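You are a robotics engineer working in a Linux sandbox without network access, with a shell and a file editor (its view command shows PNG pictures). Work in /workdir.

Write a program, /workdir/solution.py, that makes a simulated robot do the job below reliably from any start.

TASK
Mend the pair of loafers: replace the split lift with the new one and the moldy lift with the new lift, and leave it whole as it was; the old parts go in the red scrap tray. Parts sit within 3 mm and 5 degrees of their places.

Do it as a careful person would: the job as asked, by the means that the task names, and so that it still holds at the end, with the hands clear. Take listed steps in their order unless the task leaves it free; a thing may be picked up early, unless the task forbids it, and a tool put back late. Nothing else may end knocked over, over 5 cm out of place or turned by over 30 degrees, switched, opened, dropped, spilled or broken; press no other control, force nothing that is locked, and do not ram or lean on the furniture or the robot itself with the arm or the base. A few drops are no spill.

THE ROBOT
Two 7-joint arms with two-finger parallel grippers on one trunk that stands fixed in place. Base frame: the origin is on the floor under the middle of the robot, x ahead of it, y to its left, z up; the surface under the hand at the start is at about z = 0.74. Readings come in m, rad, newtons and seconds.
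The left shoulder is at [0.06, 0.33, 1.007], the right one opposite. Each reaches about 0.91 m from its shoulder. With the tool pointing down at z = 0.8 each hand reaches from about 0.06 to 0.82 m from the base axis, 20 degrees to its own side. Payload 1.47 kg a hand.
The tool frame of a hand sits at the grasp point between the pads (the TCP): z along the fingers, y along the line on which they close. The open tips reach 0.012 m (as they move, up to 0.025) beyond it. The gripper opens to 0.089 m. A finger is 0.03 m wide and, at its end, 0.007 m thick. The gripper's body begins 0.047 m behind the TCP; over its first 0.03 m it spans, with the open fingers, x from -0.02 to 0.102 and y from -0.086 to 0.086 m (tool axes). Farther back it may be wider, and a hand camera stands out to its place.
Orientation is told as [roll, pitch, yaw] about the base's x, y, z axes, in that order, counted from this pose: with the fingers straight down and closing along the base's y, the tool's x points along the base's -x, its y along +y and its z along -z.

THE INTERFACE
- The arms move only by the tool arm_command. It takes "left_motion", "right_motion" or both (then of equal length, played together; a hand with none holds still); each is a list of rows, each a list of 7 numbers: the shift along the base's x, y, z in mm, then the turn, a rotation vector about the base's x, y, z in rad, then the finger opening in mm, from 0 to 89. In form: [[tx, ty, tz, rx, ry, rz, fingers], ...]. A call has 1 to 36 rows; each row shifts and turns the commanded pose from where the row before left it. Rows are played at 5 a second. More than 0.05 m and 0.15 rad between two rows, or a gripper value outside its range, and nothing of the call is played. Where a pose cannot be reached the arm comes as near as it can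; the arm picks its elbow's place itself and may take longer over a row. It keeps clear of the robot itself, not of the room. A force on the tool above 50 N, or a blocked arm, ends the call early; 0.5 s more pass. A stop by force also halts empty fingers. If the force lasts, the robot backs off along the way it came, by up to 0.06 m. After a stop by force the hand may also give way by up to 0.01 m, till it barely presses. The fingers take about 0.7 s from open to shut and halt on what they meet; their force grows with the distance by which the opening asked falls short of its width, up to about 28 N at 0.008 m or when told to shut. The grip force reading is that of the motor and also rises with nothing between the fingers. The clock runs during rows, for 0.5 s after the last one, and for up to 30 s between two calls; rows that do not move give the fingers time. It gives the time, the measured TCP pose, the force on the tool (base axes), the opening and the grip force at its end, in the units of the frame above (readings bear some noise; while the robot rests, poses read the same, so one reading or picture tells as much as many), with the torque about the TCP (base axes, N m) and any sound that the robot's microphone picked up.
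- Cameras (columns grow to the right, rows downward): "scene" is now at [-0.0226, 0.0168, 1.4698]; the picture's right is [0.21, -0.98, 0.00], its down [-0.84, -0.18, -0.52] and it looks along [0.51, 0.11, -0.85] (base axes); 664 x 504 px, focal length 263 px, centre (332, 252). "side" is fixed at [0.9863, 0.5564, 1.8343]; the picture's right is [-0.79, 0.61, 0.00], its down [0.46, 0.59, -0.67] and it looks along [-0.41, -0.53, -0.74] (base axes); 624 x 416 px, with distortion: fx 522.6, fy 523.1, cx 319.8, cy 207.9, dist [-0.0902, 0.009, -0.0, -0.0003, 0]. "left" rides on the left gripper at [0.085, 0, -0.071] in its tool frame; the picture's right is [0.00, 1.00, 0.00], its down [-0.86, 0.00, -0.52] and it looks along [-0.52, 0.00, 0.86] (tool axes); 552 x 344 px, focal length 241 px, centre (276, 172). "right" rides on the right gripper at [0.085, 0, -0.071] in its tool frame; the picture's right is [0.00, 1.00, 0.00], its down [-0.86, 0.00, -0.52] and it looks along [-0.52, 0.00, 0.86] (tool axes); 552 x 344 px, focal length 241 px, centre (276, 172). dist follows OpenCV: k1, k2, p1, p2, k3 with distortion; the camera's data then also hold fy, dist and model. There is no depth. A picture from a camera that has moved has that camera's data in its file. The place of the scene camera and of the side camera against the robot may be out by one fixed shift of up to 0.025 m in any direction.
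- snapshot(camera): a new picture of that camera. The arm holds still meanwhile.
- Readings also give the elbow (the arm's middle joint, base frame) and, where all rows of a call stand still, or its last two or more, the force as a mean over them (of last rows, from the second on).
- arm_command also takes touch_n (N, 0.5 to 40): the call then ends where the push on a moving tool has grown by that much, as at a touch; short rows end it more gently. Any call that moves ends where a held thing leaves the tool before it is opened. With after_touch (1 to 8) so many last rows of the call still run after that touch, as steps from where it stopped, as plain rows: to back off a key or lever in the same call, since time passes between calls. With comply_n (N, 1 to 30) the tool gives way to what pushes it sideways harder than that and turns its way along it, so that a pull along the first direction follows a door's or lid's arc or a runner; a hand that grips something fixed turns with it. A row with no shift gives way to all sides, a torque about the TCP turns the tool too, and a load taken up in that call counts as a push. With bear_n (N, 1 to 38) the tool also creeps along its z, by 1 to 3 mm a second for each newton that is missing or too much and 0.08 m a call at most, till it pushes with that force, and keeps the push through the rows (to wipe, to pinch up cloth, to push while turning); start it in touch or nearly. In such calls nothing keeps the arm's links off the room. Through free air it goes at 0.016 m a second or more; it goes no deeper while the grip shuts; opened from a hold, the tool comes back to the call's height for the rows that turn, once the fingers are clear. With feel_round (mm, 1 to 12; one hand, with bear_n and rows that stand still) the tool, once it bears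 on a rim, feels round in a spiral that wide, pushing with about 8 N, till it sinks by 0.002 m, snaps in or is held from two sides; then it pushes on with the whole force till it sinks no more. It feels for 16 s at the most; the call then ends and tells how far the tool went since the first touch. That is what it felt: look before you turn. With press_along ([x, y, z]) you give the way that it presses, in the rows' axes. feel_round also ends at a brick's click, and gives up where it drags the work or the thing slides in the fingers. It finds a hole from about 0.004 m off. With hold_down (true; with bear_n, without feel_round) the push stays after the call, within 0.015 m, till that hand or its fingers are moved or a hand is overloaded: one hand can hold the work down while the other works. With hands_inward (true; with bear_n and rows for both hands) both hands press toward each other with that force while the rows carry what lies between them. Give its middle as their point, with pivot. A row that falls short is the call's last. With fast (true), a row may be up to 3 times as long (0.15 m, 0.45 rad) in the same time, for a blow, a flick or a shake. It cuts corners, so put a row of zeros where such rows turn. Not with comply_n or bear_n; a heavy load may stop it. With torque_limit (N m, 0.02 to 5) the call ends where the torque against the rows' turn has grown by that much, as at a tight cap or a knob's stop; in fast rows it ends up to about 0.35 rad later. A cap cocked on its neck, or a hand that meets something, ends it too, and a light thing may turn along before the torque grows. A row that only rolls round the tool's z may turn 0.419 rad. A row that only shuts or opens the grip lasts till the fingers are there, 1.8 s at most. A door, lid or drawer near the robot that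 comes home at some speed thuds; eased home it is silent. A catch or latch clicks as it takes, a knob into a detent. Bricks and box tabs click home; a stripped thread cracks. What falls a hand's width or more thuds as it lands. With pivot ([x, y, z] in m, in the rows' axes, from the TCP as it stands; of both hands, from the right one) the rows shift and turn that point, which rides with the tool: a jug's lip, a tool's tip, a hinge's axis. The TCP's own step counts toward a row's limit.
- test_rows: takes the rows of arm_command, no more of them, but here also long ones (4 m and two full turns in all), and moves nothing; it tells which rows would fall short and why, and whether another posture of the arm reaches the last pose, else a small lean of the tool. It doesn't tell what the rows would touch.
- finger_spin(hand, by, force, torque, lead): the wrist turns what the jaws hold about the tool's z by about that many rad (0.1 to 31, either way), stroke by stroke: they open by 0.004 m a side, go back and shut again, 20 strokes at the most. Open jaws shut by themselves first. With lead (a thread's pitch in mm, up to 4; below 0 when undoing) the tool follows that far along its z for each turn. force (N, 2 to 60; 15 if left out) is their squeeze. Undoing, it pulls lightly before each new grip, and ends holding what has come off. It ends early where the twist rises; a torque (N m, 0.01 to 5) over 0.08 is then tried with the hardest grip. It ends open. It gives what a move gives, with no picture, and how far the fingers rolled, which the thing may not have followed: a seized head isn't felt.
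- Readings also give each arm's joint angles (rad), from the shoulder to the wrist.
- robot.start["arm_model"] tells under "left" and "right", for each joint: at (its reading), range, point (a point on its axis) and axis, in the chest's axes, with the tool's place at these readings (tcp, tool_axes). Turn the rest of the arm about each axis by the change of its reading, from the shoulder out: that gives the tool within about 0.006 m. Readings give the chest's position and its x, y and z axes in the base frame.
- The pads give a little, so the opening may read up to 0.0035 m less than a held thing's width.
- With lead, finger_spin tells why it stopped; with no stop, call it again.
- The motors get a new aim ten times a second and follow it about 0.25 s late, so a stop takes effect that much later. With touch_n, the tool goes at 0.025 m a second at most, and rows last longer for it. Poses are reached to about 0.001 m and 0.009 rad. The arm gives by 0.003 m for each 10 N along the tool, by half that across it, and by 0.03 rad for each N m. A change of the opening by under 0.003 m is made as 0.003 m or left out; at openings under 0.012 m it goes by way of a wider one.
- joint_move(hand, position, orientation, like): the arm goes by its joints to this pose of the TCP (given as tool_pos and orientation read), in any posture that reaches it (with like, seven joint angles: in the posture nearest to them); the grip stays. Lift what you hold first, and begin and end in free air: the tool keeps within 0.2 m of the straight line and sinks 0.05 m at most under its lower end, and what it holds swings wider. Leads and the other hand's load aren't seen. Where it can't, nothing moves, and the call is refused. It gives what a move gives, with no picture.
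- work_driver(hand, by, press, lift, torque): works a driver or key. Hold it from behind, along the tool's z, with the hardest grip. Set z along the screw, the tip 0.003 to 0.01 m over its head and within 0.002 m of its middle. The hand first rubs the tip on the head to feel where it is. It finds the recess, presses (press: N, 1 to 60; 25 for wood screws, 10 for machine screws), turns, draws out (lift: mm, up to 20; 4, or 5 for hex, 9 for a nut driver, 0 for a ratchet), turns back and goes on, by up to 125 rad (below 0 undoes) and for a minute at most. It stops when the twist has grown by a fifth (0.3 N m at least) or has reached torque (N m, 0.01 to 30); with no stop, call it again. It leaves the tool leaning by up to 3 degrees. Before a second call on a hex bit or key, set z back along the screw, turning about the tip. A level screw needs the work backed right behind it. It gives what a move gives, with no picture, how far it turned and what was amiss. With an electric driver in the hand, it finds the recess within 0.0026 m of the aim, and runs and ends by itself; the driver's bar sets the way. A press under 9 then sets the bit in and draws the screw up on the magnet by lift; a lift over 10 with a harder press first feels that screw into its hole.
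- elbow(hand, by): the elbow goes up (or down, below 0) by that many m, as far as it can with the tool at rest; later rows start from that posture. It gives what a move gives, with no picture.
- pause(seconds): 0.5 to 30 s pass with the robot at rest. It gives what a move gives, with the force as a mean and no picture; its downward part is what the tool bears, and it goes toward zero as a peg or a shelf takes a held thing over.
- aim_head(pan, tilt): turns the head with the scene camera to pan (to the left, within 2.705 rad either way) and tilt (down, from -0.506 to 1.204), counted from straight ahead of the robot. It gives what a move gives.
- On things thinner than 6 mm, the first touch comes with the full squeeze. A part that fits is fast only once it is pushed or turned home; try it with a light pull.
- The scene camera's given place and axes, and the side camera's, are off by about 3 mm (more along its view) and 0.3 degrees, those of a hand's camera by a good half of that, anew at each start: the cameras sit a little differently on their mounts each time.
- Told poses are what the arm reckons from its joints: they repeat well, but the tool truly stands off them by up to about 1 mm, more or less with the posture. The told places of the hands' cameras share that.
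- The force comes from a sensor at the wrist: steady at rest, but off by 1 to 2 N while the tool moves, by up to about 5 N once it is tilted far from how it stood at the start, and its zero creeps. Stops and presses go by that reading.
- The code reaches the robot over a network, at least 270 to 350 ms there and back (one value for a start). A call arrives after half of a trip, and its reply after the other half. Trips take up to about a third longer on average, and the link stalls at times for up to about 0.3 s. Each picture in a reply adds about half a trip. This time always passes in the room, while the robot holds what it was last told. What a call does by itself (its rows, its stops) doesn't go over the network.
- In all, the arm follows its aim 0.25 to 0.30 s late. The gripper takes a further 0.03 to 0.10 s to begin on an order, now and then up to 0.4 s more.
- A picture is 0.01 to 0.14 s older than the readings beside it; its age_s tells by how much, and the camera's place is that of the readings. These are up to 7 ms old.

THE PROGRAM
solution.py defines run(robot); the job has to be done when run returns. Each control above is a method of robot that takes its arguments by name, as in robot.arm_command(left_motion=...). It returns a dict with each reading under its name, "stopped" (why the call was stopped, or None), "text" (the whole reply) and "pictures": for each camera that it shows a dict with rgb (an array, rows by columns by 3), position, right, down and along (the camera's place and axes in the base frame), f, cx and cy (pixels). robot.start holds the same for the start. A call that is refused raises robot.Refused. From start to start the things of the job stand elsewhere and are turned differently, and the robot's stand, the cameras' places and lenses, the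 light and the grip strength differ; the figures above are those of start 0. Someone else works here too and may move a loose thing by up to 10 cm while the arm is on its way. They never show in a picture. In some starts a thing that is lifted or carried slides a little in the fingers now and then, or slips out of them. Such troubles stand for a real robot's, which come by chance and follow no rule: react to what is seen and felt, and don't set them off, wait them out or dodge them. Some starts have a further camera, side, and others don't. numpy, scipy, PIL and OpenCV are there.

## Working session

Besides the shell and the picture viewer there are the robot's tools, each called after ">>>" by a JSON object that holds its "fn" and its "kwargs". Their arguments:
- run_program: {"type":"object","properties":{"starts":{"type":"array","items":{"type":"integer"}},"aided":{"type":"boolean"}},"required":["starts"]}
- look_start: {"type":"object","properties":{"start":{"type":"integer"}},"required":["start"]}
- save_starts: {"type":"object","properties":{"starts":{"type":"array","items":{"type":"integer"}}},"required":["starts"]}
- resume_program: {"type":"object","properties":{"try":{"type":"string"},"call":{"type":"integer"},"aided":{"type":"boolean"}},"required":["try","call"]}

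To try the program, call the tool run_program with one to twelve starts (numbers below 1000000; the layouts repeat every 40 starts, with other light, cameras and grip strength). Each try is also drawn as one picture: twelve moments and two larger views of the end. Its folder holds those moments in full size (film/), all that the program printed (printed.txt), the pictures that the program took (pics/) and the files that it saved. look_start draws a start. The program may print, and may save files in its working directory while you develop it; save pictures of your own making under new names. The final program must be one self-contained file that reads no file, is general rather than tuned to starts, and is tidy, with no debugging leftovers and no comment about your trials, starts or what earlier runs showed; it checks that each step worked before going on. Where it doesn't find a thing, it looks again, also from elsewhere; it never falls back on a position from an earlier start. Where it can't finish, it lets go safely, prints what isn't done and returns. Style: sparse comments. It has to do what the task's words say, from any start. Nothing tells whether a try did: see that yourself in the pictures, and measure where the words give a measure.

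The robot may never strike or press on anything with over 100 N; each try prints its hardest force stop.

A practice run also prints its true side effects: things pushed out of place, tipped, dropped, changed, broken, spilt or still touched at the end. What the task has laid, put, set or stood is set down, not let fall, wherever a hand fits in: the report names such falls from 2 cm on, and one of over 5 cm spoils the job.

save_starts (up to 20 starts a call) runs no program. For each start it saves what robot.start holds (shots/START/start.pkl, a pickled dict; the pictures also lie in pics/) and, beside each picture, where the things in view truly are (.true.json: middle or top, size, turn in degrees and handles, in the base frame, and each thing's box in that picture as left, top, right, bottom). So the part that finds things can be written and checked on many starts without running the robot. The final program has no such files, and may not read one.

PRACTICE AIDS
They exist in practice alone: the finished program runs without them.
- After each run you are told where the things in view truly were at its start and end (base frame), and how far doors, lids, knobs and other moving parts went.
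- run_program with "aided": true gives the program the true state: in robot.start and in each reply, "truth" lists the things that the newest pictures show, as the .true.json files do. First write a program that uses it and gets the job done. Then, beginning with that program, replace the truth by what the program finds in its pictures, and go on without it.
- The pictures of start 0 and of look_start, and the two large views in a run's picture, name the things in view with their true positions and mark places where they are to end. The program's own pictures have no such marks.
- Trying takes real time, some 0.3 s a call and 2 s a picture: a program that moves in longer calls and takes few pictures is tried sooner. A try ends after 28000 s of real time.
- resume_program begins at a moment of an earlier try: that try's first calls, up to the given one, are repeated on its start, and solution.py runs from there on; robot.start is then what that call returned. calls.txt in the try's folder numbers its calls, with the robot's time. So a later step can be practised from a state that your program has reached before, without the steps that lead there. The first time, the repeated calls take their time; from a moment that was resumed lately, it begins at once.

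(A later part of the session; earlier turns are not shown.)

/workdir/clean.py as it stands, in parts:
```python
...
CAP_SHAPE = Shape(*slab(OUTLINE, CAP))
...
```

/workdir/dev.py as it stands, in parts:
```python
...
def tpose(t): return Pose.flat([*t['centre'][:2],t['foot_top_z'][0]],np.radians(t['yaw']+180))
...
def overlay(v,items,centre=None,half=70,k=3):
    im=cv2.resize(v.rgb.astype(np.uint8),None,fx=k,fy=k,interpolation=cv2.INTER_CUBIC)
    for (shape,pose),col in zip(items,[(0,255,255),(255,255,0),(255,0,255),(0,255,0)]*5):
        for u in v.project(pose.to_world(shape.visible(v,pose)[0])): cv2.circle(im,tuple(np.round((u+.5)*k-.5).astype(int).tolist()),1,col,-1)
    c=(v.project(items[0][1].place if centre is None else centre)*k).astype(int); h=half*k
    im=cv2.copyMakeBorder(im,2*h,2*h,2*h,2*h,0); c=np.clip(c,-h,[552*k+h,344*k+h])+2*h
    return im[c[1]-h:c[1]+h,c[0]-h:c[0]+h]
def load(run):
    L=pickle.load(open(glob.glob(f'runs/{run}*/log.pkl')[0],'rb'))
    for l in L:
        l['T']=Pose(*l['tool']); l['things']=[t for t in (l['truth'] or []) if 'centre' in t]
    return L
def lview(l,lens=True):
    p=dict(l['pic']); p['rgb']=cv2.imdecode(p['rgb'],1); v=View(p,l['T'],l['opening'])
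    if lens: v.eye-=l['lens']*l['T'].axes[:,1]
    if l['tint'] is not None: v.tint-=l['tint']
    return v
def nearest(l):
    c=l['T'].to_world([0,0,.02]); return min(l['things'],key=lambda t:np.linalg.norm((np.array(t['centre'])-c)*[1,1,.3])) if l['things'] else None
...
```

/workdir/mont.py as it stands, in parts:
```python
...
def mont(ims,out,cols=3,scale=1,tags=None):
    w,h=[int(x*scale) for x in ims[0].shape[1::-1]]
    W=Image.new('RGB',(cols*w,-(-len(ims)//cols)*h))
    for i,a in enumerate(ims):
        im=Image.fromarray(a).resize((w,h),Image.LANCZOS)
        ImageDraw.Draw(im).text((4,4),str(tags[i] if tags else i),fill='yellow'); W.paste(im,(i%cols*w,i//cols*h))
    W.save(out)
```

```bash
cd /workdir; cat p6_room.py p7_job.py
```

```text
class Thing:
    """A loose part or the tray; its pose is None while it is not known."""

    def __init__(self, kind, pose=None):
        self.kind, self.pose = kind, pose
        self.outline, self.height = (TRAY, TRAY_RIM) if kind == "tray" else (OUTLINE, thickness(kind))

    def hull(self, margin=0.0):
        return self.pose.to_world(prism(self.outline + margin * np.sign(self.outline), 0.0, self.height))


def hand_points(opening):
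    """Points on the underside of the fingers, the gripper's body, its camera and the wrist, in the tool frame."""
    half, tip, across = opening / 2, tip_reach(opening), (-0.015, 0.0, 0.015)
    side = np.r_[box(across, (half, half + 0.008), (tip,)), box(across, (half + 0.016,), (tip - 0.024,)),
                 box(across, (half + 0.028, half + 0.042), (tip - 0.046,)),
                 box((-0.02, 0.02), (0.0, 0.02, 0.04, 0.055), (-0.047,)), box((-0.04, 0.04), (0.0, 0.025, 0.05), (-0.09,)),
                 box((0.065, 0.09, 0.115), (0.0, 0.022), (-0.056,)), prism(arc([0, 0], 0.052, 0, np.pi, 7), -0.14)]
    return np.r_[side, side * [1, -1, 1]]


class Grip:
    """A way to take a flat part by its edges: the tool's pose in the part's frame."""

    RIM = np.r_[OUTLINE, loop(OUTLINE, 0.0)[0][:, :2]]

    def __init__(self, yaw, lean=0.0):
        axes = about_z(yaw)[:2, :2]
        rim, middle = self.RIM @ axes, (np.array([0.0, -0.004]) @ axes)[0]
        sides = [rim[sign * rim[:, 1] > np.max(sign * rim[:, 1]) - 2e-4] for sign in (-1, 1)]
        first, second = (side[np.argmin(np.abs(side[:, 0] - middle))] for side in sides)
        skew, self.width = np.abs(second - first)
        offset = -0.025 * lean
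        pad = [*(axes @ (first + second) / 2), 0.002 + (0.015 - abs(offset)) * np.sin(abs(lean))]
        self.tool = Pose.hand(pad, yaw, lean).moved([-offset, 0, -tip_reach(self.width), 0, 0, 0])
        self.wide = self.width + 0.015
        self.cost = 10 * abs(lean) + (2 + 100 * skew * (1 + 6 * abs(lean)) if self.width > 0.057 or skew > 0.003 else 0)

    def points(self):
        """The hand's points in the part's frame while the fingers open or close."""
        return self.tool.to_world(np.r_[hand_points(self.wide), hand_points(self.width)[:6]])


class Room:
    """What stands how high on the bench, and how far a point is from it sideways."""

    RES = 0.002
    LEVELS = np.r_[np.arange(0.001, 0.03, 0.004), np.arange(0.035, 0.21, 0.012)]

    def __init__(self, stand, views, things):
        grid = grid_round(stand.place, 0.42, 2 * self.RES, TABLE)
        shoes = SHOE, SHOE * [-1, 1]
        votes = []
        for view in views:
            bench, usable = view.shows("bench"), view.clear.copy()
            for thing in things:
                view.paint(bench, thing.hull(0.004), 1.0)
            for shoe in shoes:
                view.paint(usable, stand.to_world(prism(shoe, 0.03, 0.125)), 0.0)
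            votes.append(np.dstack([np.ones_like(bench), bench, np.maximum(bench, view.shows("dark"))]) * usable[..., None])
        solid, heights = np.ones(grid.shape[:2], bool), np.zeros(grid.shape[:2], np.float32)
        for z in np.arange(0.0, 0.2, 0.012):
            seen, bench, empty = np.moveaxis(sum(v.sample(vote, grid + z * UP) for v, vote in zip(views, votes)), -1, 0)
            if z == 0:
                bare = ndimage.binary_closing(bench > 0.45 * seen + 0.1)
            solid = ndimage.binary_opening(solid & (empty < 0.3 * seen + 0.1), np.ones((3, 3)))
            heights[solid] = z + 0.012
        self.corner = grid[0, 0, :2] - self.RES / 2
        self.fixed, self.bare = (np.kron(image, np.ones((2, 2))).astype(np.float32) for image in (heights, bare))
        self.draw(self.fixed, stand, PLATE * 1.02, PLATE_TOP)
        for x, shoe in zip(HEELS, shoes):
            self.draw(self.fixed, stand, shoe, SEAT + 0.02)
        for x in HEELS:
            self.draw(self.fixed, stand, OUTLINE + [x, 0], SEAT + 2 * LIFT + CAP)
        self.furnish(things)

    def draw(self, image, pose, outline, value):
        corners = (pose.to_world(prism(outline, 0.0))[:, :2] - self.corner) / self.RES
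        cv2.fillPoly(image, [np.round(corners * 16).astype(np.int32)], float(value), shift=4)

    def signed_distance(self, mask):
        outside, inside = (cv2.distanceTransform(m.astype(np.uint8), cv2.DIST_L2, 5) for m in (~mask, mask))
        return np.clip(self.RES * (outside - inside), -0.05, 0.2)

    def furnish(self, things):
        """Put the loose things on the map."""
        heights = self.fixed.copy()
        for thing in sorted(things, key=lambda thing: thing.kind != "tray"):
            self.draw(heights, thing.pose, thing.outline, thing.pose.place[2] - TABLE + thing.height)
            if thing.kind == "tray":
                self.draw(heights, thing.pose, TRAY - 0.005 * np.sign(TRAY), TRAY_FLOOR)
        self.gaps = np.array([self.signed_distance(heights > level) for level in self.LEVELS])
        self.elbow_room = self.signed_distance((heights > 0) | (self.bare < 0.5))
        self.tops = cv2.dilate(heights, cv2.getStructuringElement(cv2.MORPH_ELLIPSE, (13, 13)))

    def cells(self, points):
        columns, rows = np.moveaxis(np.round((points[..., :2] - self.corner) / self.RES).astype(int), -1, 0)
        return np.clip(rows, 0, len(self.fixed) - 1), np.clip(columns, 0, len(self.fixed) - 1)

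    def crowding(self, points):
        """A cost for each set of points that grows as its nearest point comes within 16 mm of something."""
        level = np.clip(np.searchsorted(self.LEVELS, points[..., 2] - TABLE) - 1, 0, len(self.LEVELS) - 1)
        gap = self.gaps[(level, *self.cells(points))].min(axis=-1)
        return (np.maximum(0, 0.016 - gap) / 0.004) ** 2

    def rise_over(self, points):
        """How much higher the points have to be to pass over everything."""
        return np.max(TABLE + self.tops[self.cells(points)] - points[..., 2])


class Heel:
    """The seat of a heel, the parts now on its pins, and the arm and grip that work on it."""

    def __init__(self, pose):
        self.pose, self.count, self.readings = pose, 3, 0
        self.arm = self.grip = None

    def level(self, number):
        return self.pose.shifted(number * LIFT * UP)


class Cobbler:
    # Where the camera goes and what it looks at, in the stand's frame.
    OUTLOOKS = (((-0.19, -0.03), (-0.17, 0.0)), ((-0.12, 0.19), (-0.1, 0.12)), ((0.05, 0.14), (0.05, 0.06)),
                ((0.2, 0.22), (0.22, 0.1)), ((0.3, 0.06), (0.26, 0.03)), ((0.19, -0.06), (0.2, -0.06)))
    GRIPS = [Grip(yaw, lean) for yaw in np.arange(-12, 12) * np.pi / 12 for lean in (0.0, 0.15, 0.3, 0.45, -0.2)]
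    PIN_TOP = 0.027

    def __init__(self, robot):
        self.arms = [Arm(robot, name) for name in HANDS]
        self.arm = self.stand = self.room = None
        self.tray = Thing("tray")
        self.loose = [Thing("new lift"), Thing("new lift")]
        self.scrapped, self.blocked = [], []
        self.held = self.grip = None

    # Getting about

    def use(self, arm):
        if arm is self.arm:
            return
        if self.arm:
            self.rise()
        for other in self.arms:
            if other is not arm:
                other.rest()
        arm.wake()
        self.arm = arm
        if self.stand and arm.bench_tint is None:
            view = self.view_from(self.stand.to_world([0.0, 0.1, 0.39]), self.stand.to_world([0.0, 0.1, 0.0]))
            arm.bench_tint = view.colour(self.stand.to_world(AROUND_STAND))

    def rise(self, z=TABLE + 0.3):
        if self.arm.aim.place[2] < z:
            self.arm.go(self.arm.aim.at_height(z))

    def look(self):
        view = self.arm.look()
        if self.arm.holding:
            self.held.pose = self.arm.tool @ self.grip.inverse()
            view.hide(self.held.hull(0.003))
        return view

    def view_from(self, eye, target):
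        self.rise()
        self.arm.swing(self.arm.viewpoint(eye, target))
        return self.look()

    def travel(self, goal, hover):
        """Go up, across and over a goal, no higher than is needed to clear everything on the way."""
        arm = self.arm
        points = hand_points(arm.opening)
        if arm.holding:
            points = np.r_[points, self.grip.to_local(prism(OUTLINE, 0.0))]
        self.furnish()
        z = goal.place[2] + hover
        while z < TABLE + 0.23:
            sweep = arm.sweep(arm.aim.at_height(max(z, arm.aim.place[2])), goal.at_height(z))
            if self.room.rise_over(np.array([pose.to_world(points) for pose in sweep])) < -0.014:
                break
            z += 0.01
        self.rise(z)
        arm.swing(goal.at_height(z))

    # Keeping track of the bench

    def furnish(self, without=None):
        things = [thing for thing in [self.tray, *self.loose] if thing.pose and thing is not without]
        self.room.furnish(things + [Thing("old lift", self.tray.pose @ pose) for pose in self.scrapped])

    def find_heels(self):
        """Find the stand and return its heels, the split one first."""
        self.use(self.arms[0])
        for x, y in ((0.5, 0.04), (0.52, -0.1), (0.55, 0.2), (0.4, 0.1), (0.6, 0.05), (0.45, 0.35), (0.42, -0.15)):
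            view = self.view_from(np.array([x, y, TABLE + 0.44]), np.array([x, y - 0.06, TABLE]))
            self.stand = find_stand(view)
            if self.stand:
                break
        else:
            raise Trouble("the loafers were not found")
        self.arm.bench_tint = view.colour(self.stand.to_world(AROUND_STAND))
        views = self.survey()
        heels = [Heel(self.stand.moved([x, 0, SEAT, 0, 0, 0])) for x in HEELS]
        for heel in heels:
            ways = [(arm, Grip(yaw)) for yaw in (-np.pi / 2, np.pi / 2) for arm in self.arms]
            ways = [(arm, grip) for arm, grip in ways if arm.reaches(heel.pose @ grip.tool)]
            if not ways:
                raise Trouble("a heel is out of reach")
            heel.arm, heel.grip = min(ways, key=lambda way: way[0].chain.stretch(heel.pose @ way[1].tool) > 0.62)
        return sorted(heels, key=lambda heel: greenness(views, heel.pose))

    def survey(self):
        """Look at the bench from all round; find the tray and the loose parts and map what else stands there."""
        views = [self.view_from(self.stand.to_world([*eye, 0.39]), self.stand.to_world([*target, 0.0]))
                 for eye, target in self.OUTLOOKS]
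        trays = [found for found in map(find_tray, views) if found]
        if not trays:
            raise Trouble("the scrap tray was not found")
        self.move_tray(max(trays, key=lambda found: found[0])[1])
        for kind in {part.kind for part in self.loose}:
            poses = iter(locate(views, kind, self.stand))
            for part in self.loose:
                if part.kind == kind:
                    part.pose = next(poses, None)
        self.room = Room(self.stand, views, [thing for thing in [self.tray, *self.loose] if thing.pose])
        return views

    def move_tray(self, pose):
        if self.tray.pose and abs(wrap(pose.yaw - self.tray.pose.yaw)) > np.pi / 2:
            pose = pose.moved([0, 0, 0, 0, 0, np.pi])
        self.tray.pose = pose

    def find_again(self, part):
        """Look for a part where it was and round about. Returns how far it has moved, or None if it is gone."""
        view, before = self.look(), part.pose
        quality, part.pose = refine(view, part.kind, before)
        if quality < 0.5:
            others = [other.pose for other in self.loose if other is not part and other.pose]
            found = [(quality, part.pose), *find_parts(view, part.kind, before.place, 0.13, before.place[2])]
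            found = [item for item in found if item[0] > 0.4 and all(item[1].distance(other) > 0.02 for other in others)]
            part.pose = max(found, key=lambda item: item[0])[1] if found else None
        return part.pose and part.pose.distance(before) + 0.05 * abs(wrap(part.pose.yaw - before.yaw))

    # Picking up and setting down

    def plan_grip(self, kind, heel):
        """The part, arm and grip to use; the heel's own grip is preferred, as it needs no second pick."""
        options = []
        for part in self.loose:
            if part.kind == kind and part.pose:
                self.furnish(without=part)
                for grip in [heel.grip, *self.GRIPS]:
                    tool = part.pose @ grip.tool
                    cost = grip.cost + self.room.crowding(part.pose.to_world(grip.points())) + 5 * (grip is not heel.grip)
                    cost += sum(20 for other in self.blocked if other.distance(tool) < 0.02 and abs(wrap(other.yaw - tool.yaw)) < 0.4)
                    options += [(cost + 6 * (arm is not heel.arm), part, arm, grip) for arm in self.arms]
        for _, part, arm, grip in sorted(options, key=lambda option: option[0]):
            if arm.reaches(part.pose @ grip.tool):
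                return part, arm, grip
        return None

    def take(self, part, arm, grip):
        """One try at a loose part; False if it has moved, or something is in the way."""
        self.use(arm)
        arm.fingers(grip.wide)
        self.travel(part.pose @ grip.tool, 0.08)
        for height in (0.03, 0.0):
            moved = self.find_again(part)
            if moved is None or moved > 0.012:
                return False
            goal = part.pose @ grip.tool
            arm.go(goal.at_height(arm.aim.place[2]))
            if arm.lower(goal.place[2] + height, 5) > 0.003:
                self.blocked.append(goal)
                arm.shift(0.02 * UP)
                return False
        if not self.close(part, grip, 0.9):
            return False
        self.loose.remove(part)
        arm.shift(0.02 * UP, 0.007)
        return True

    def close(self, part, grip, swing):
        """Shut the fingers on a part that still lies flat, and see how it sits between them."""
        arm = self.arm
        width = arm.fingers(0.04)
        if not 0.047 < width < 0.068:
            arm.fingers(grip.wide)
            return False
        arm.holding, self.held = True, part
        self.centre()
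        quality, pose = refine(arm.look(), part.kind, part.pose, 0.006, swing if width > 0.0535 or grip.width > 0.0535 else 0.06)
        self.grip = (pose if quality > 0.2 else part.pose).inverse() @ arm.tool
        if width < 0.0535 and quality > 0.2:
            arm.lens_error += self.grip.inverse().place[1]
            self.grip = Pose.hand([0.0, *self.grip.place[1:]], np.pi / 2 * np.sign(self.grip.yaw), self.grip.lean)
        return True

    def centre(self):
        """Give way along the closing line till neither finger pushes a fixed part aside."""
        across = self.arm.aim.axes[:, 1]
        for _ in range(3):
            push = (self.arm.read("force") - self.arm.idle_force) @ across
            if abs(push) < 2.0:
                break
            self.arm.shift(np.clip(2e-4 * push, -0.002, 0.002) * across)

    def release(self, gap=0.012):
        self.arm.holding = False
        self.arm.fingers(self.arm.opening + gap)
        self.arm.shift(0.03 * UP, 0.01)

    def plan_place(self, spots, yaws, costs, gap, then=None):
        """The best pose for the held part among spots and yaws; `then` is a heel whose grip must work there too."""
        width = self.arm.opening
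        hand = self.grip.to_world(np.r_[hand_points(width + gap), hand_points(width)[:6], self.grip.to_local(prism(HALO / 1.33, 0.003))])
        if then:
            hand = np.r_[hand, then.grip.points()]
        table = np.array([costs + self.room.crowding(spots[:, None] + hand @ about_z(yaw).T)
                          + 0.4 * abs(wrap(yaw + self.grip.yaw - self.arm.aim.yaw)) for yaw in yaws])
        for index in np.argsort(table, axis=None)[:6000]:
            pose = Pose.flat(spots[index % len(spots)], yaws[index // len(spots)])
            if self.arm.reaches(pose @ self.grip) and (not then or then.arm.reaches(pose @ then.grip.tool)):
                return pose
        raise Trouble(f"there is no room to put the {self.held.kind} down")

    def set_down(self, pose, gap):
        """Lower the held part till it touches and let go; False, and still held, if it touches too early."""
        arm, goal = self.arm, pose @ self.grip
        arm.go(goal.at_height(arm.aim.place[2]))
        if arm.lower(goal.place[2] - 0.006, 3.5) > 0.012:
            arm.shift(0.03 * UP)
            return False
        self.release(gap)
        return True

    def park(self, heel):
        """Set the held part down on a bare place where the heel's grip can take it up again."""
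        for _ in range(5):
            self.furnish()
            spots = grid_round(self.stand.place, 0.3, 0.008, TABLE).reshape(-1, 3)
            spots = spots[self.room.elbow_room[self.room.cells(spots)] > 0.036]
            costs = 8 * np.linalg.norm(spots - heel.pose.place, axis=1)
            costs += (np.maximum(0, 0.052 - self.room.elbow_room[self.room.cells(spots)]) / 0.007) ** 2
            pose = self.plan_place(spots, self.stand.yaw + np.arange(24) * np.pi / 12, costs, 0.012, heel)
            self.travel(pose @ self.grip, 0.08)
            view, patch = self.look(), pose.to_world(mesh(*[np.linspace(-0.03, 0.03, 9)] * 2).reshape(-1, 3))
            clutter = view.sees(patch) & (view.sample(view.shows("bench"), patch) < 0.5)
            if clutter.mean() < 0.1 and self.set_down(pose, 0.012):
                self.held.pose = pose
                self.loose.append(self.held)
                return
            self.room.draw(self.room.bare, pose, OUTLINE, 0)
        raise Trouble(f"no bare place was found for the {self.held.kind}")

    def scrap(self, heel):
        """Set the held part down in the tray."""
        for _ in range(5):
            self.furnish()
            slots = mesh(np.linspace(-0.036, 0.036, 25), np.linspace(-0.008, 0.008, 9), TRAY_FLOOR).reshape(-1, 3)
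            slots = np.r_[slots, slots + (LIFT - 0.001) * UP]
            costs = 600 * slots[:, 2] - 150 * np.abs(slots[:, 0]) + 100 * np.abs(slots[:, 1])
            before = self.tray.pose
            yaws = before.yaw - self.grip.yaw + np.arange(4) * np.pi / 2
            slot = before.inverse() @ self.plan_place(before.to_world(slots), yaws, costs, 0.006)
            self.travel(before @ slot @ self.grip, 0.1)
            found = find_tray(self.look())
            if not found:
                self.survey()
                continue
            self.move_tray(found[1])
            if self.tray.pose.distance(before) < 0.012 and self.set_down((self.tray.pose @ slot).at_height(TABLE + TRAY_FLOOR), 0.006):
                self.scrapped.append(slot.at_height(TRAY_FLOOR))
                return
        raise Trouble(f"the {self.held.kind} could not be put in the tray")

    def pick_up(self, kind, heel, square):
        """Take a loose part; if `square`, end with it in the heel's grip, setting it down on the way if need be."""
        for _ in range(10):
            plan = self.plan_grip(kind, heel)
            if not plan:
                self.survey()
            elif self.take(*plan):
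                if plan[1] is heel.arm and (plan[2] is heel.grip or not square):
                    return
                self.park(heel)
        raise Trouble(f"the {kind} could not be picked up")

    # Work on the heels

    def take_off(self, heel):
        """Draw the top part off the pins and keep it in the hand."""
        arm, number = heel.arm, heel.count - 1
        self.use(arm)
        arm.fingers(heel.grip.wide)
        self.travel(heel.level(number) @ heel.grip.tool, 0.03)
        arm.go((heel.level(number) @ heel.grip.tool).shifted(0.03 * UP))
        view = self.look()
        part = Thing("heel cap" if heel.count == 3 else kind_of_lift(view, heel.level(number)), heel.level(number))
        if not heel.readings:
            quality, part.pose = refine(view, part.kind, part.pose, 0.008)
            if quality < 0.2:
                raise Trouble("the heel cap is not where it should be")
            heel.pose = part.pose.at_height(heel.pose.place[2])
        goal = part.pose @ heel.grip.tool
        arm.go(goal.at_height(arm.aim.place[2]))
        if arm.lower(goal.place[2], 6) > 0.003 or not self.close(part, heel.grip, 0.0):
            raise Trouble(f"the fingers did not get round the {part.kind}")
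        heel.readings += 1
        seen = (arm.tool @ self.grip.inverse()).at_height(heel.pose.place[2])
        heel.pose = heel.pose.shifted((seen.place - heel.pose.place) / heel.readings)
        arm.shift((self.PIN_TOP + 0.012 - number * LIFT) * UP, 0.005)
        heel.count -= 1

    def put_on(self, heel):
        """Slide the held part down the pins; a cap is then pressed till it clicks."""
        arm, seat = self.arm, heel.level(heel.count)
        above = self.PIN_TOP + 0.004 - heel.count * LIFT
        self.travel(seat @ self.grip, above)
        for x, y in ((0, 0), (0, 1.5), (0, -1.5), (1.5, 0), (-1.5, 0), (0, 3), (0, -3), (1.5, 2), (-1.5, -2), (1.5, -2), (-1.5, 2)):
            goal = seat.moved([x / 1000, y / 1000, 0, 0, 0, 0]) @ self.grip
            arm.go(goal.shifted(above * UP))
            arm.look()
            arm.sounds.clear()
            if arm.lower(goal.place[2] - 0.003, 8, 0.004) < 0.007:
                break
            arm.shift(0.005 * UP)
        else:
            raise Trouble(f"the {self.held.kind} does not go onto the pins")
        if self.held.kind == "heel cap":
            self.press(seat)
        else:
            self.release()
        heel.count += 1
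        arm.look()

    def press(self, seat):
        arm = self.arm
        for force in (14, 24, 34):
            if "snap" not in arm.sounds:
                arm.shift(-(0.004 + 3e-4 * force) * UP, 0.002, touch_n=force)
        self.release()
        if "snap" not in arm.sounds:
            raise Trouble("a heel cap did not click")

    def mend(self, heel):
        sound = []
        while heel.count:
            self.take_off(heel)
            if self.held.kind in ("split lift", "moldy lift"):
                self.scrap(heel)
                break
            sound.append(self.held.kind)
            self.park(heel)
        for kind in ["new lift", *sound[::-1]]:
            self.pick_up(kind, heel, True)
            self.put_on(heel)


def run(robot):
    cobbler = Cobbler(robot)
    try:
        for heel in cobbler.find_heels():
            cobbler.mend(heel)
        print("Both loafers are mended.")
    except (Trouble, robot.Refused) as trouble:
        print(f"Not finished: {trouble}.")
    cobbler.rise()
```

```bash
cd /workdir; cat dbg.py dev.py mont.py; ls; ls tries 2>/dev/null | head -30
```

```text
import pickle, functools, traceback
LOG=[]; DEPTH=[0]; COB=[None]
def _fmt(a):
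    if isinstance(a,Pose): return f'P({a.place[0]:.4f},{a.place[1]:.4f},{a.place[2]:.4f};{np.degrees(a.yaw):.1f})'
    if isinstance(a,Thing): return f'{a.kind}@{a.pose and _fmt(a.pose)}'
    if isinstance(a,Grip): return f'G({np.degrees(a.tool.yaw):.0f},{a.tool.lean:.2f})'
    if isinstance(a,Arm): return a.name
    if isinstance(a,Heel): return 'H'+_fmt(a.pose)
    if isinstance(a,(tuple,list)): return '('+','.join(_fmt(x) for x in a[:6])+')'
    if isinstance(a,(float,np.floating)): return f'{a:.4f}'
    if isinstance(a,(np.ndarray,View)): return '.'
    return str(a)[:160]
def _trace(owner,name,skip=1,when=lambda r:True):
    f=owner[name] if isinstance(owner,dict) else getattr(owner,name)
    @functools.wraps(f)
    def g(*a,**k):
        if isinstance(a[0],Cobbler): COB[0]=a[0]
        DEPTH[0]+=1
        try: r=f(*a,**k)
        except Exception as e:
            DEPTH[0]-=1; print(' '*DEPTH[0]+f'{name} !! {type(e).__name__} {e}'); raise
        DEPTH[0]-=1
        c=COB[0]
        if when(r): print(f"{' '*DEPTH[0]}{name}{_fmt(a[skip:])} -> {_fmt(r)}  [t{c.arm.state['clock'] if c and c.arm else 0:.0f} pic{len(LOG)-1}]")
        return r
    if isinstance(owner,dict): owner[name]=g
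    else: setattr(owner,name,g)
for n in 'find_heels find_again plan_grip take close plan_place set_down park scrap take_off put_on press check_grip recover'.split():
    if hasattr(Cobbler,n): _trace(Cobbler,n)
_trace(Cobbler,'survey'); _trace(Arm,'lower'); _trace(globals(),'kind_of_lift'); _trace(globals(),'greenness')
_trace(globals(),'refine',when=lambda r:len(traceback.extract_stack())and not any(f.name in('locate','find_parts') for f in traceback.extract_stack()))
_play=Arm.play
def play(self,poses,**o):
    try: return _play(self,poses,**o)
    finally:
        s=self.state
        if s.get('heard') or (s['stopped'] and "row's line" not in s['stopped']) or 'out of reach' in s['text']: print('   >>',s['clock'],s.get('heard'),s['stopped'],_fmt(self.tool),self.opening,(s['text'].splitlines()[-3:],self.read('joint angles')) if 'out of reach' in s['text'] else '')
Arm.play=play
_jump=Arm.jump
def jump(self,q):
    t=self.state['clock']
    try: _jump(self,q)
    finally:
        dq=np.abs(self.read('joint angles')-q).max(); e=np.linalg.norm(self.tool.place-self.aim.place)
        if dq>.15 or e>.0015 or self.state['stopped'] or self.state.get('heard'): print('   >> jump',round(self.state['clock']-t,1),'dq',round(dq,2),'err',round(e,4),self.state['stopped'],self.state.get('heard'),_fmt(self.tool))
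Arm.jump=jump
class Spy:
    def __init__(s,r): s.r=r
    def __getattr__(s,n): return getattr(s.r,n)
    def snapshot(s,camera):
        r=s.r.snapshot(camera=camera); c=COB[0]; a=c.arm; p=dict(r['pictures'][camera]); p['rgb']=cv2.imencode('.png',np.asarray(p['rgb']))[1]
        LOG.append(dict(tag=[f.name for f in traceback.extract_stack() if f.name not in('g','look','snapshot')][-1],pic=p,tool=(a.tool.place,a.tool.axes),opening=a.opening,tint=a.bench_tint,lens=a.lens_error,
            truth=r.get('truth'),held=a.holding and (c.held.kind,c.grip and (c.grip.place,c.grip.axes)),t=a.state['clock'],arm=a.name,aim=(a.aim.place,a.aim.axes),q=a.read('joint angles'),stand=c.stand and (c.stand.place,c.stand.axes)))
        return r
_run=run
def run(robot):
    try: _run(Spy(robot))
    finally: pickle.dump(LOG,open('log.pkl','wb'))
import pickle,json,glob,time,sys
from mont import *
for f in sorted(glob.glob('p[0-9]_*.py')): exec(compile(open(f).read(),f,'exec'))
def start_views(d):
    out={}
    for h in HANDS:
        out[h]=View(d['pictures'][h],Pose(d[h+'_tool_pos'],Rotation.from_euler('xyz',d[h+'_orientation']).as_matrix()@FINGERS_DOWN),.089)
    return out
def shot(s):
    d=pickle.load(open(f'shots/{s}/start.pkl','rb')); th={}
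    for f in glob.glob(f'shots/{s}/pics/*.true.json'):
        for t in json.load(open(f))['things']:
            if 'centre' in t: th[(t['name'],tuple(t['centre']))]=t
    return d,list(th.values())
def tpose(t): return Pose.flat([*t['centre'][:2],t['foot_top_z'][0]],np.radians(t['yaw']+180))
def tstand(th):
    p=tpose([t for t in th if t['name']=='moldy lift'][0]); p.place=p.to_world([.068,0,0]); p.place[2]=.74; return p
def survey(s):
    f=sorted(glob.glob(f'runs/00[678]_start{s}/survey.pkl'))[-1]; d=pickle.load(open(f,'rb'))
    return [View(p,Pose(*t),.089) for p,t,_ in d['views'][1:]],None
SURV=[0,3,4,5,9,12,13,17,23,24,26]
def overlay(v,items,centre=None,half=70,k=3):
    im=cv2.resize(v.rgb.astype(np.uint8),None,fx=k,fy=k,interpolation=cv2.INTER_CUBIC)
    for (shape,pose),col in zip(items,[(0,255,255),(255,255,0),(255,0,255),(0,255,0)]*5):
        for u in v.project(pose.to_world(shape.visible(v,pose)[0])): cv2.circle(im,tuple(np.round((u+.5)*k-.5).astype(int).tolist()),1,col,-1)
    c=(v.project(items[0][1].place if centre is None else centre)*k).astype(int); h=half*k
    im=cv2.copyMakeBorder(im,2*h,2*h,2*h,2*h,0); c=np.clip(c,-h,[552*k+h,344*k+h])+2*h
    return im[c[1]-h:c[1]+h,c[0]-h:c[0]+h]
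def load(run):
    L=pickle.load(open(glob.glob(f'runs/{run}*/log.pkl')[0],'rb'))
    for l in L:
        l['T']=Pose(*l['tool']); l['things']=[t for t in (l['truth'] or []) if 'centre' in t]
    return L
def lview(l,lens=True):
    p=dict(l['pic']); p['rgb']=cv2.imdecode(p['rgb'],1); v=View(p,l['T'],l['opening'])
    if lens: v.eye-=l['lens']*l['T'].axes[:,1]
    if l['tint'] is not None: v.tint-=l['tint']
    return v
def nearest(l):
    c=l['T'].to_world([0,0,.02]); return min(l['things'],key=lambda t:np.linalg.norm((np.array(t['centre'])-c)*[1,1,.3])) if l['things'] else None
def tkind(t): return t['name'].replace('black ','')
import pickle,sys,numpy as np,cv2
from PIL import Image,ImageDraw
def mont(ims,out,cols=3,scale=1,tags=None):
    w,h=[int(x*scale) for x in ims[0].shape[1::-1]]
    W=Image.new('RGB',(cols*w,-(-len(ims)//cols)*h))
    for i,a in enumerate(ims):
        im=Image.fromarray(a).resize((w,h),Image.LANCZOS)
        ImageDraw.Draw(im).text((4,4),str(tags[i] if tags else i),fill='yellow'); W.paste(im,(i%cols*w,i//cols*h))
    W.save(out)
build.sh
clean.py
dbg.py
dev.py
e.py
e_full.py
geo.py
lib0.py
mont.py
p1_base.py
p2_arm.py
p3_view.py
p4_fit.py
p5_find.py
p6_room.py
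p7_job.py
pics
runs
shots
solution.py
start0
summ.py
t.py
v
```

```bash
cd /workdir; ls runs; ls runs/014_start0; cat runs/014_start0/printed.txt | cut -c1-220
```

```text
003_start0
004_start0
005_start0
006_start0
006_start17
007_start0
007_start12
007_start13
007_start24
007_start26
007_start3
007_start4
007_start9
008_start0
008_start12
008_start13
008_start23
008_start24
008_start26
008_start5
009_start0
010_start0
011_start0
012_start0
013_start0
014_start0
calls.txt
film
film.png
log.pkl
pics
printed.txt
solution.py
 survey() -> (.,.,.,.,.,.)  [t34 pic6]
 greenness(P(0.3920,-0.0395,0.8380;-0.1)) -> 0.0662  [t34 pic6]
 greenness(P(0.5280,-0.0397,0.8380;-0.1)) -> -0.0825  [t34 pic6]
find_heels() -> (HP(0.5280,-0.0397,0.8380;-0.1),HP(0.3920,-0.0395,0.8380;-0.1))  [t34 pic6]
 refine(heel cap,P(0.5280,-0.0397,0.8560;-0.1),0.0080) -> (0.5287,P(0.5267,-0.0370,0.8560;-2.2))  [t46 pic7]
 lower(0.8807,6) -> -0.0004  [t50 pic7]
  refine(heel cap,P(0.5267,-0.0370,0.8560;-2.2),0.0060,0.0600) -> (0.5074,P(0.5258,-0.0365,0.8560;-0.4))  [t54 pic8]
 close(heel cap@P(0.5267,-0.0370,0.8560;-2.2),G(-90,0.00),0.0000) -> True  [t54 pic8]
   >> 56.2 pop None P(0.5279,-0.0404,0.9015;-92.2) 0.0521 
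take_off(HP(0.5283,-0.0366,0.8380;-2.2)) -> None  [t56 pic8]
 plan_place(.,.,.,0.0120,HP(0.5283,-0.0366,0.8380;-2.2)) -> P(0.5280,0.0924,0.7400;-0.1)  [t56 pic8]
  lower(0.7591,3.5000) -> 0.0057  [t68 pic9]
 set_down(P(0.5280,0.0924,0.7400;-0.1),0.0120) -> True  [t72 pic9]
park(HP(0.5283,-0.0366,0.8380;-2.2)) -> None  [t72 pic9]
 kind_of_lift(P(0.5283,-0.0366,0.8470;-2.2)) -> brown lift  [t78 pic10]
 lower(0.8717,6) -> -0.0011  [t82 pic10]
  refine(brown lift,P(0.5283,-0.0366,0.8470;-2.2),0.0060,0.0600) -> (0.5078,P(0.5295,-0.0369,0.8470;-0.5))  [t84 pic11]
 close(brown lift@P(0.5283,-0.0366,0.8470;-2.2),G(-90,0.00),0.0000) -> True  [t84 pic11]
take_off(HP(0.5284,-0.0367,0.8380;-2.2)) -> None  [t87 pic11]
 plan_place(.,.,.,0.0120,HP(0.5284,-0.0367,0.8380;-2.2)) -> P(0.6320,-0.0196,0.7400;-60.1)  [t87 pic11]
  lower(0.7582,3.5000) -> 0.0063  [t100 pic12]
 set_down(P(0.6320,-0.0196,0.7400;-60.1),0.0120) -> True  [t104 pic12]
park(HP(0.5284,-0.0367,0.8380;-2.2)) -> None  [t104 pic12]
 kind_of_lift(P(0.5284,-0.0367,0.8380;-2.2)) -> split lift  [t111 pic13]
 lower(0.8627,6) -> -0.0004  [t115 pic13]
  refine(split lift,P(0.5284,-0.0367,0.8380;-2.2),0.0060,0.0600) -> (0.4190,P(0.5285,-0.0368,0.8380;-0.1))  [t117 pic14]
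 close(split lift@P(0.5284,-0.0367,0.8380;-2.2),G(-90,0.00),0.0000) -> True  [t117 pic14]
take_off(HP(0.5284,-0.0368,0.8380;-2.2)) -> None  [t120 pic14]
 plan_place(.,.,.,0.0060) -> P(0.3263,0.1185,0.7440;0.2)  [t120 pic14]
  lower(0.7623,3.5000) -> 0.0056  [t132 pic15]
 set_down(P(0.3291,0.1223,0.7440;-0.5),0.0060) -> True  [t136 pic15]
scrap(HP(0.5284,-0.0368,0.8380;-2.2)) -> None  [t136 pic15]
plan_grip(new lift,HP(0.5284,-0.0368,0.8380;-2.2)) -> (new lift@P(0.6398,0.0606,0.7400;-127.9),left,G(-90,0.00))  [t136 pic15]
  refine(new lift,P(0.6398,0.0606,0.7400;-127.9)) -> (0.7725,P(0.6399,0.0608,0.7400;-127.9))  [t143 pic16]
 find_again(new lift@P(0.6399,0.0608,0.7400;-127.9)) -> 0.0003  [t143 pic16]
 lower(0.7947,5) -> 0.0000  [t148 pic16]
  refine(new lift,P(0.6399,0.0608,0.7400;-127.9)) -> (0.8007,P(0.6400,0.0610,0.7400;-126.6))  [t148 pic17]
 find_again(new lift@P(0.6400,0.0610,0.7400;-126.6)) -> 0.0014  [t148 pic17]
 lower(0.7647,5) -> -0.0002  [t152 pic17]
  refine(new lift,P(0.6400,0.0610,0.7400;-126.6),0.0060,0.0600) -> (0.2859,P(0.6388,0.0598,0.7400;-127.7))  [t154 pic18]
 close(new lift@P(0.6400,0.0610,0.7400;-126.6),G(-90,0.00),0.9000) -> True  [t154 pic18]
take(new lift@P(0.6400,0.0610,0.7400;-126.6),left,G(-90,0.00)) -> True  [t156 pic18]
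 lower(0.8600,8,0.0040) -> 0.0030  [t167 pic19]
put_on(HP(0.5284,-0.0368,0.8380;-2.2)) -> None  [t170 pic20]
plan_grip(brown lift,HP(0.5284,-0.0368,0.8380;-2.2)) -> (brown lift@P(0.6320,-0.0196,0.7400;-60.1),left,G(-90,0.00))  [t170 pic20]
  refine(brown lift,P(0.6320,-0.0196,0.7400;-60.1)) -> (0.8762,P(0.6311,-0.0200,0.7400;-57.8))  [t176 pic21]
 find_again(brown lift@P(0.6311,-0.0200,0.7400;-57.8)) -> 0.0030  [t176 pic21]
 lower(0.7947,5) -> -0.0005  [t183 pic21]
  refine(brown lift,P(0.6311,-0.0200,0.7400;-57.8)) -> (0.7366,P(0.6307,-0.0197,0.7400;-58.6))  [t183 pic22]
 find_again(brown lift@P(0.6307,-0.0197,0.7400;-58.6)) -> 0.0011  [t183 pic22]
 lower(0.7647,5) -> -0.0003  [t187 pic22]
  refine(brown lift,P(0.6307,-0.0197,0.7400;-58.6),0.0060,0.0600) -> (0.5782,P(0.6302,-0.0184,0.7400;-58.7))  [t189 pic23]
 close(brown lift@P(0.6307,-0.0197,0.7400;-58.6),G(-90,0.00),0.9000) -> True  [t189 pic23]
take(brown lift@P(0.6307,-0.0197,0.7400;-58.6),left,G(-90,0.00)) -> True  [t191 pic23]
 lower(0.8688,8,0.0040) -> 0.0029  [t200 pic24]
put_on(HP(0.5284,-0.0368,0.8380;-2.2)) -> None  [t204 pic25]
plan_grip(heel cap,HP(0.5284,-0.0368,0.8380;-2.2)) -> (heel cap@P(0.5280,0.0924,0.7400;-0.1),left,G(-90,0.00))  [t204 pic25]
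  refine(heel cap,P(0.5280,0.0924,0.7400;-0.1)) -> (0.7588,P(0.5280,0.0919,0.7400;4.3))  [t208 pic26]
 find_again(heel cap@P(0.5280,0.0919,0.7400;4.3)) -> 0.0043  [t208 pic26]
 lower(0.7947,5) -> 0.0001  [t216 pic26]
  refine(heel cap,P(0.5280,0.0919,0.7400;4.3)) -> (0.5334,P(0.5270,0.0925,0.7400;-0.3))  [t216 pic27]
 find_again(heel cap@P(0.5270,0.0925,0.7400;-0.3)) -> 0.0052  [t216 pic27]
 lower(0.7647,5) -> -0.0001  [t220 pic27]
  refine(heel cap,P(0.5270,0.0925,0.7400;-0.3),0.0060,0.0600) -> (0.4773,P(0.5247,0.0936,0.7400;1.4))  [t222 pic28]
 close(heel cap@P(0.5270,0.0925,0.7400;-0.3),G(-90,0.00),0.9000) -> True  [t222 pic28]
take(heel cap@P(0.5270,0.0925,0.7400;-0.3),left,G(-90,0.00)) -> True  [t224 pic28]
   >> jump 2.3 dq 0.01 err 0.0023 None None P(0.5288,-0.0391,0.9135;-92.4)
 lower(0.8781,8,0.0040) -> 0.0056  [t233 pic29]
   >> 239.6 snap None P(0.5282,-0.0420,0.8762;-92.3) 0.0521 
 press(P(0.5284,-0.0368,0.8560;-2.2)) -> None  [t243 pic29]
put_on(HP(0.5284,-0.0368,0.8380;-2.2)) -> None  [t243 pic30]
 refine(heel cap,P(0.3920,-0.0395,0.8560;-0.1),0.0080) -> (0.4231,P(0.3939,-0.0367,0.8560;2.0))  [t250 pic31]
 lower(0.8807,6) -> -0.0002  [t254 pic31]
  refine(heel cap,P(0.3939,-0.0367,0.8560;2.0),0.0060,0.0600) -> (0.4552,P(0.3931,-0.0362,0.8560;-0.3))  [t257 pic32]
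 close(heel cap@P(0.3939,-0.0367,0.8560;2.0),G(-90,0.00),0.0000) -> True  [t257 pic32]
   >> 259.7 pop None P(0.3937,-0.0398,0.9015;-87.7) 0.0521 
take_off(HP(0.3921,-0.0362,0.8380;2.0)) -> None  [t260 pic32]
 plan_place(.,.,.,0.0120,HP(0.3921,-0.0362,0.8380;2.0)) -> P(0.4880,0.0924,0.7400;-0.1)  [t260 pic32]
  lower(0.7587,3.5000) -> 0.0059  [t272 pic33]
 set_down(P(0.4880,0.0924,0.7400;-0.1),0.0120) -> True  [t275 pic33]
park(HP(0.3921,-0.0362,0.8380;2.0)) -> None  [t275 pic33]
 kind_of_lift(P(0.3921,-0.0362,0.8470;2.0)) -> brown lift  [t283 pic34]
 lower(0.8717,6) -> 0.0000  [t287 pic34]
  refine(brown lift,P(0.3921,-0.0362,0.8470;2.0),0.0060,0.0600) -> (0.4311,P(0.3928,-0.0369,0.8470;-0.8))  [t289 pic35]
 close(brown lift@P(0.3921,-0.0362,0.8470;2.0),G(-90,0.00),0.0000) -> True  [t289 pic35]
take_off(HP(0.3920,-0.0365,0.8380;2.0)) -> None  [t291 pic35]
 plan_place(.,.,.,0.0120,HP(0.3920,-0.0365,0.8380;2.0)) -> P(0.2880,0.0204,0.7400;59.9)  [t291 pic35]
  lower(0.7591,3.5000) -> 0.0058  [t309 pic36]
 set_down(P(0.2880,0.0204,0.7400;59.9),0.0120) -> True  [t312 pic36]
park(HP(0.3920,-0.0365,0.8380;2.0)) -> None  [t312 pic36]
 kind_of_lift(P(0.3920,-0.0365,0.8380;2.0)) -> moldy lift  [t324 pic37]
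 lower(0.8627,6) -> -0.0001  [t328 pic37]
  refine(moldy lift,P(0.3920,-0.0365,0.8380;2.0),0.0060,0.0600) -> (0.3363,P(0.3922,-0.0367,0.8380;-0.3))  [t330 pic38]
 close(moldy lift@P(0.3920,-0.0365,0.8380;2.0),G(-90,0.00),0.0000) -> True  [t330 pic38]
take_off(HP(0.3919,-0.0366,0.8380;2.0)) -> None  [t333 pic38]
 plan_place(.,.,.,0.0060) -> P(0.3861,0.1218,0.7440;89.5)  [t333 pic38]
  lower(0.7628,3.5000) -> 0.0060  [t350 pic39]
 set_down(P(0.3824,0.1214,0.7440;89.9),0.0060) -> True  [t354 pic39]
scrap(HP(0.3919,-0.0366,0.8380;2.0)) -> None  [t354 pic39]
plan_grip(new lift,HP(0.3919,-0.0366,0.8380;2.0)) -> (new lift@P(0.3155,-0.0727,0.7400;-120.8),left,G(105,-0.20))  [t354 pic39]
   >> jump 1.6 dq 0.26 err 0.0006 None None P(0.3065,-0.0674,0.9060;-15.6)
  refine(new lift,P(0.3155,-0.0727,0.7400;-120.8)) -> (0.9280,P(0.3141,-0.0687,0.7400;-120.8))  [t359 pic40]
 find_again(new lift@P(0.3141,-0.0687,0.7400;-120.8)) -> 0.0042  [t359 pic40]
 lower(0.7960,5) -> 0.0001  [t366 pic40]
  refine(new lift,P(0.3141,-0.0687,0.7400;-120.8)) -> (0.8096,P(0.3139,-0.0688,0.7400;-120.7))  [t366 pic41]
 find_again(new lift@P(0.3139,-0.0688,0.7400;-120.7)) -> 0.0003  [t366 pic41]
 lower(0.7660,5) -> -0.0004  [t370 pic41]
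  refine(new lift,P(0.3139,-0.0688,0.7400;-120.7),0.0060,0.9000) -> (0.6719,P(0.3151,-0.0670,0.7400;-119.7))  [t372 pic42]
 close(new lift@P(0.3139,-0.0688,0.7400;-120.7),G(105,-0.20),0.9000) -> True  [t372 pic42]
take(new lift@P(0.3139,-0.0688,0.7400;-120.7),left,G(105,-0.20)) -> True  [t374 pic42]
 plan_place(.,.,.,0.0120,HP(0.3919,-0.0366,0.8380;2.0)) -> P(0.5680,0.1004,0.7400;-105.1)  [t374 pic42]
  lower(0.7599,3.5000) -> 0.0060  [t387 pic43]
 set_down(P(0.5680,0.1004,0.7400;-105.1),0.0120) -> True  [t390 pic43]
park(HP(0.3919,-0.0366,0.8380;2.0)) -> None  [t390 pic43]
plan_grip(new lift,HP(0.3919,-0.0366,0.8380;2.0)) -> (new lift@P(0.5680,0.1004,0.7400;-105.1),left,G(-90,0.00))  [t390 pic43]
  refine(new lift,P(0.5680,0.1004,0.7400;-105.1)) -> (0.8158,P(0.5699,0.0973,0.7400;-104.8))  [t398 pic44]
 find_again(new lift@P(0.5699,0.0973,0.7400;-104.8)) -> 0.0039  [t398 pic44]
 lower(0.7947,5) -> -0.0001  [t402 pic44]
  refine(new lift,P(0.5699,0.0973,0.7400;-104.8)) -> (0.8528,P(0.5700,0.0973,0.7400;-104.9))  [t402 pic45]
 find_again(new lift@P(0.5700,0.0973,0.7400;-104.9)) -> 0.0002  [t402 pic45]
 lower(0.7647,5) -> 0.0001  [t406 pic45]
  refine(new lift,P(0.5700,0.0973,0.7400;-104.9),0.0060,0.0600) -> (0.4028,P(0.5695,0.0960,0.7400;-105.7))  [t408 pic46]
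 close(new lift@P(0.5700,0.0973,0.7400;-104.9),G(-90,0.00),0.9000) -> True  [t408 pic46]
take(new lift@P(0.5700,0.0973,0.7400;-104.9),left,G(-90,0.00)) -> True  [t410 pic46]
 lower(0.8601,8,0.0040) -> 0.0028  [t420 pic47]
put_on(HP(0.3919,-0.0366,0.8380;2.0)) -> None  [t424 pic48]
plan_grip(brown lift,HP(0.3919,-0.0366,0.8380;2.0)) -> (brown lift@P(0.2880,0.0204,0.7400;59.9),left,G(-90,0.00))  [t424 pic48]
  refine(brown lift,P(0.2880,0.0204,0.7400;59.9)) -> (0.7860,P(0.2863,0.0202,0.7400;57.6))  [t435 pic49]
 find_again(brown lift@P(0.2863,0.0202,0.7400;57.6)) -> 0.0037  [t435 pic49]
 lower(0.7947,5) -> -0.0005  [t442 pic49]
  refine(brown lift,P(0.2863,0.0202,0.7400;57.6)) -> (0.7652,P(0.2866,0.0200,0.7400;57.5))  [t442 pic50]
 find_again(brown lift@P(0.2866,0.0200,0.7400;57.5)) -> 0.0004  [t442 pic50]
 lower(0.7647,5) -> -0.0007  [t446 pic50]
  refine(brown lift,P(0.2866,0.0200,0.7400;57.5),0.0060,0.0600) -> (0.6568,P(0.2857,0.0186,0.7400;57.8))  [t448 pic51]
 close(brown lift@P(0.2866,0.0200,0.7400;57.5),G(-90,0.00),0.9000) -> True  [t448 pic51]
take(brown lift@P(0.2866,0.0200,0.7400;57.5),left,G(-90,0.00)) -> True  [t450 pic51]
 lower(0.8685,8,0.0040) -> 0.0152  [t463 pic52]
 lower(0.8685,8,0.0040) -> 0.0152  [t468 pic53]
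 lower(0.8685,8,0.0040) -> 0.0174  [t473 pic54]
 lower(0.8685,8,0.0040) -> 0.0173  [t477 pic55]
 lower(0.8685,8,0.0040) -> 0.0150  [t482 pic56]
 lower(0.8685,8,0.0040) -> 0.0134  [t488 pic57]
 lower(0.8685,8,0.0040) -> 0.0175  [t493 pic58]
 lower(0.8685,8,0.0040) -> 0.0173  [t498 pic59]
 lower(0.8685,8,0.0040) -> 0.0173  [t502 pic60]
 lower(0.8685,8,0.0040) -> 0.0173  [t507 pic61]
 lower(0.8685,8,0.0040) -> 0.0156  [t512 pic62]
put_on !! Trouble the brown lift does not go onto the pins
Not finished: the brown lift does not go onto the pins.
```

```bash
cd /workdir; cat > t.py <<'E'
from dev import *
L=load('014')
for i in (7,26,27,28,31,10,13,16,17,18):
    l=L[i]; t=nearest(l); print(i,l['tag'],{k:t[k] for k in t if k in('name','centre','size','yaw','foot_top_z')})
ims=[]
for i in (7,26,27,28,8,29):
    l=L[i]; v=lview(l,False); t=[t for t in l['things'] if 'cap' in t['name']]; t=min(t,key=lambda t:np.linalg.norm(np.array(t['centre'][:2])-l['T'].place[:2]))
    p=tpose(t)
    v.rgb=np.clip(255*(v.rgb/160)**0.6,0,255)
    ims.append(overlay(v,[(CAP_SHAPE,p)],half=80,k=3))
mont(ims,'v/a.png',3)
E
python t.py
```

```text
7 take_off {'name': 'black heel cap', 'centre': [0.528, -0.038, 0.861], 'size': [0.052, 0.056, 0.01], 'yaw': -180.0, 'foot_top_z': [0.856, 0.866]}
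26 find_again {'name': 'black heel cap', 'centre': [0.528, 0.091, 0.745], 'size': [0.052, 0.056, 0.01], 'yaw': -178.0, 'foot_top_z': [0.74, 0.75]}
27 find_again {'name': 'black heel cap', 'centre': [0.528, 0.091, 0.745], 'size': [0.052, 0.056, 0.01], 'yaw': -178.0, 'foot_top_z': [0.74, 0.75]}
28 close {'name': 'black heel cap', 'centre': [0.527, 0.092, 0.745], 'size': [0.052, 0.056, 0.01], 'yaw': -178.0, 'foot_top_z': [0.74, 0.75]}
31 take_off {'name': 'black heel cap', 'centre': [0.392, -0.038, 0.861], 'size': [0.052, 0.056, 0.01], 'yaw': -180.0, 'foot_top_z': [0.856, 0.866]}
10 take_off {'name': 'brown lift', 'centre': [0.528, -0.038, 0.851], 'size': [0.052, 0.056, 0.009], 'yaw': -180.0, 'foot_top_z': [0.847, 0.856]}
13 take_off {'name': 'split lift', 'centre': [0.528, -0.038, 0.842], 'size': [0.052, 0.056, 0.009], 'yaw': 180.0, 'foot_top_z': [0.838, 0.847]}
16 find_again {'name': 'new lift', 'centre': [0.641, 0.063, 0.744], 'size': [0.052, 0.056, 0.009], 'yaw': 53.0, 'foot_top_z': [0.74, 0.749]}
17 find_again {'name': 'new lift', 'centre': [0.641, 0.063, 0.744], 'size': [0.052, 0.056, 0.009], 'yaw': 53.0, 'foot_top_z': [0.74, 0.749]}
18 close {'name': 'new lift', 'centre': [0.64, 0.062, 0.745], 'size': [0.052, 0.056, 0.009], 'yaw': 53.0, 'foot_top_z': [0.74, 0.749]}
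```

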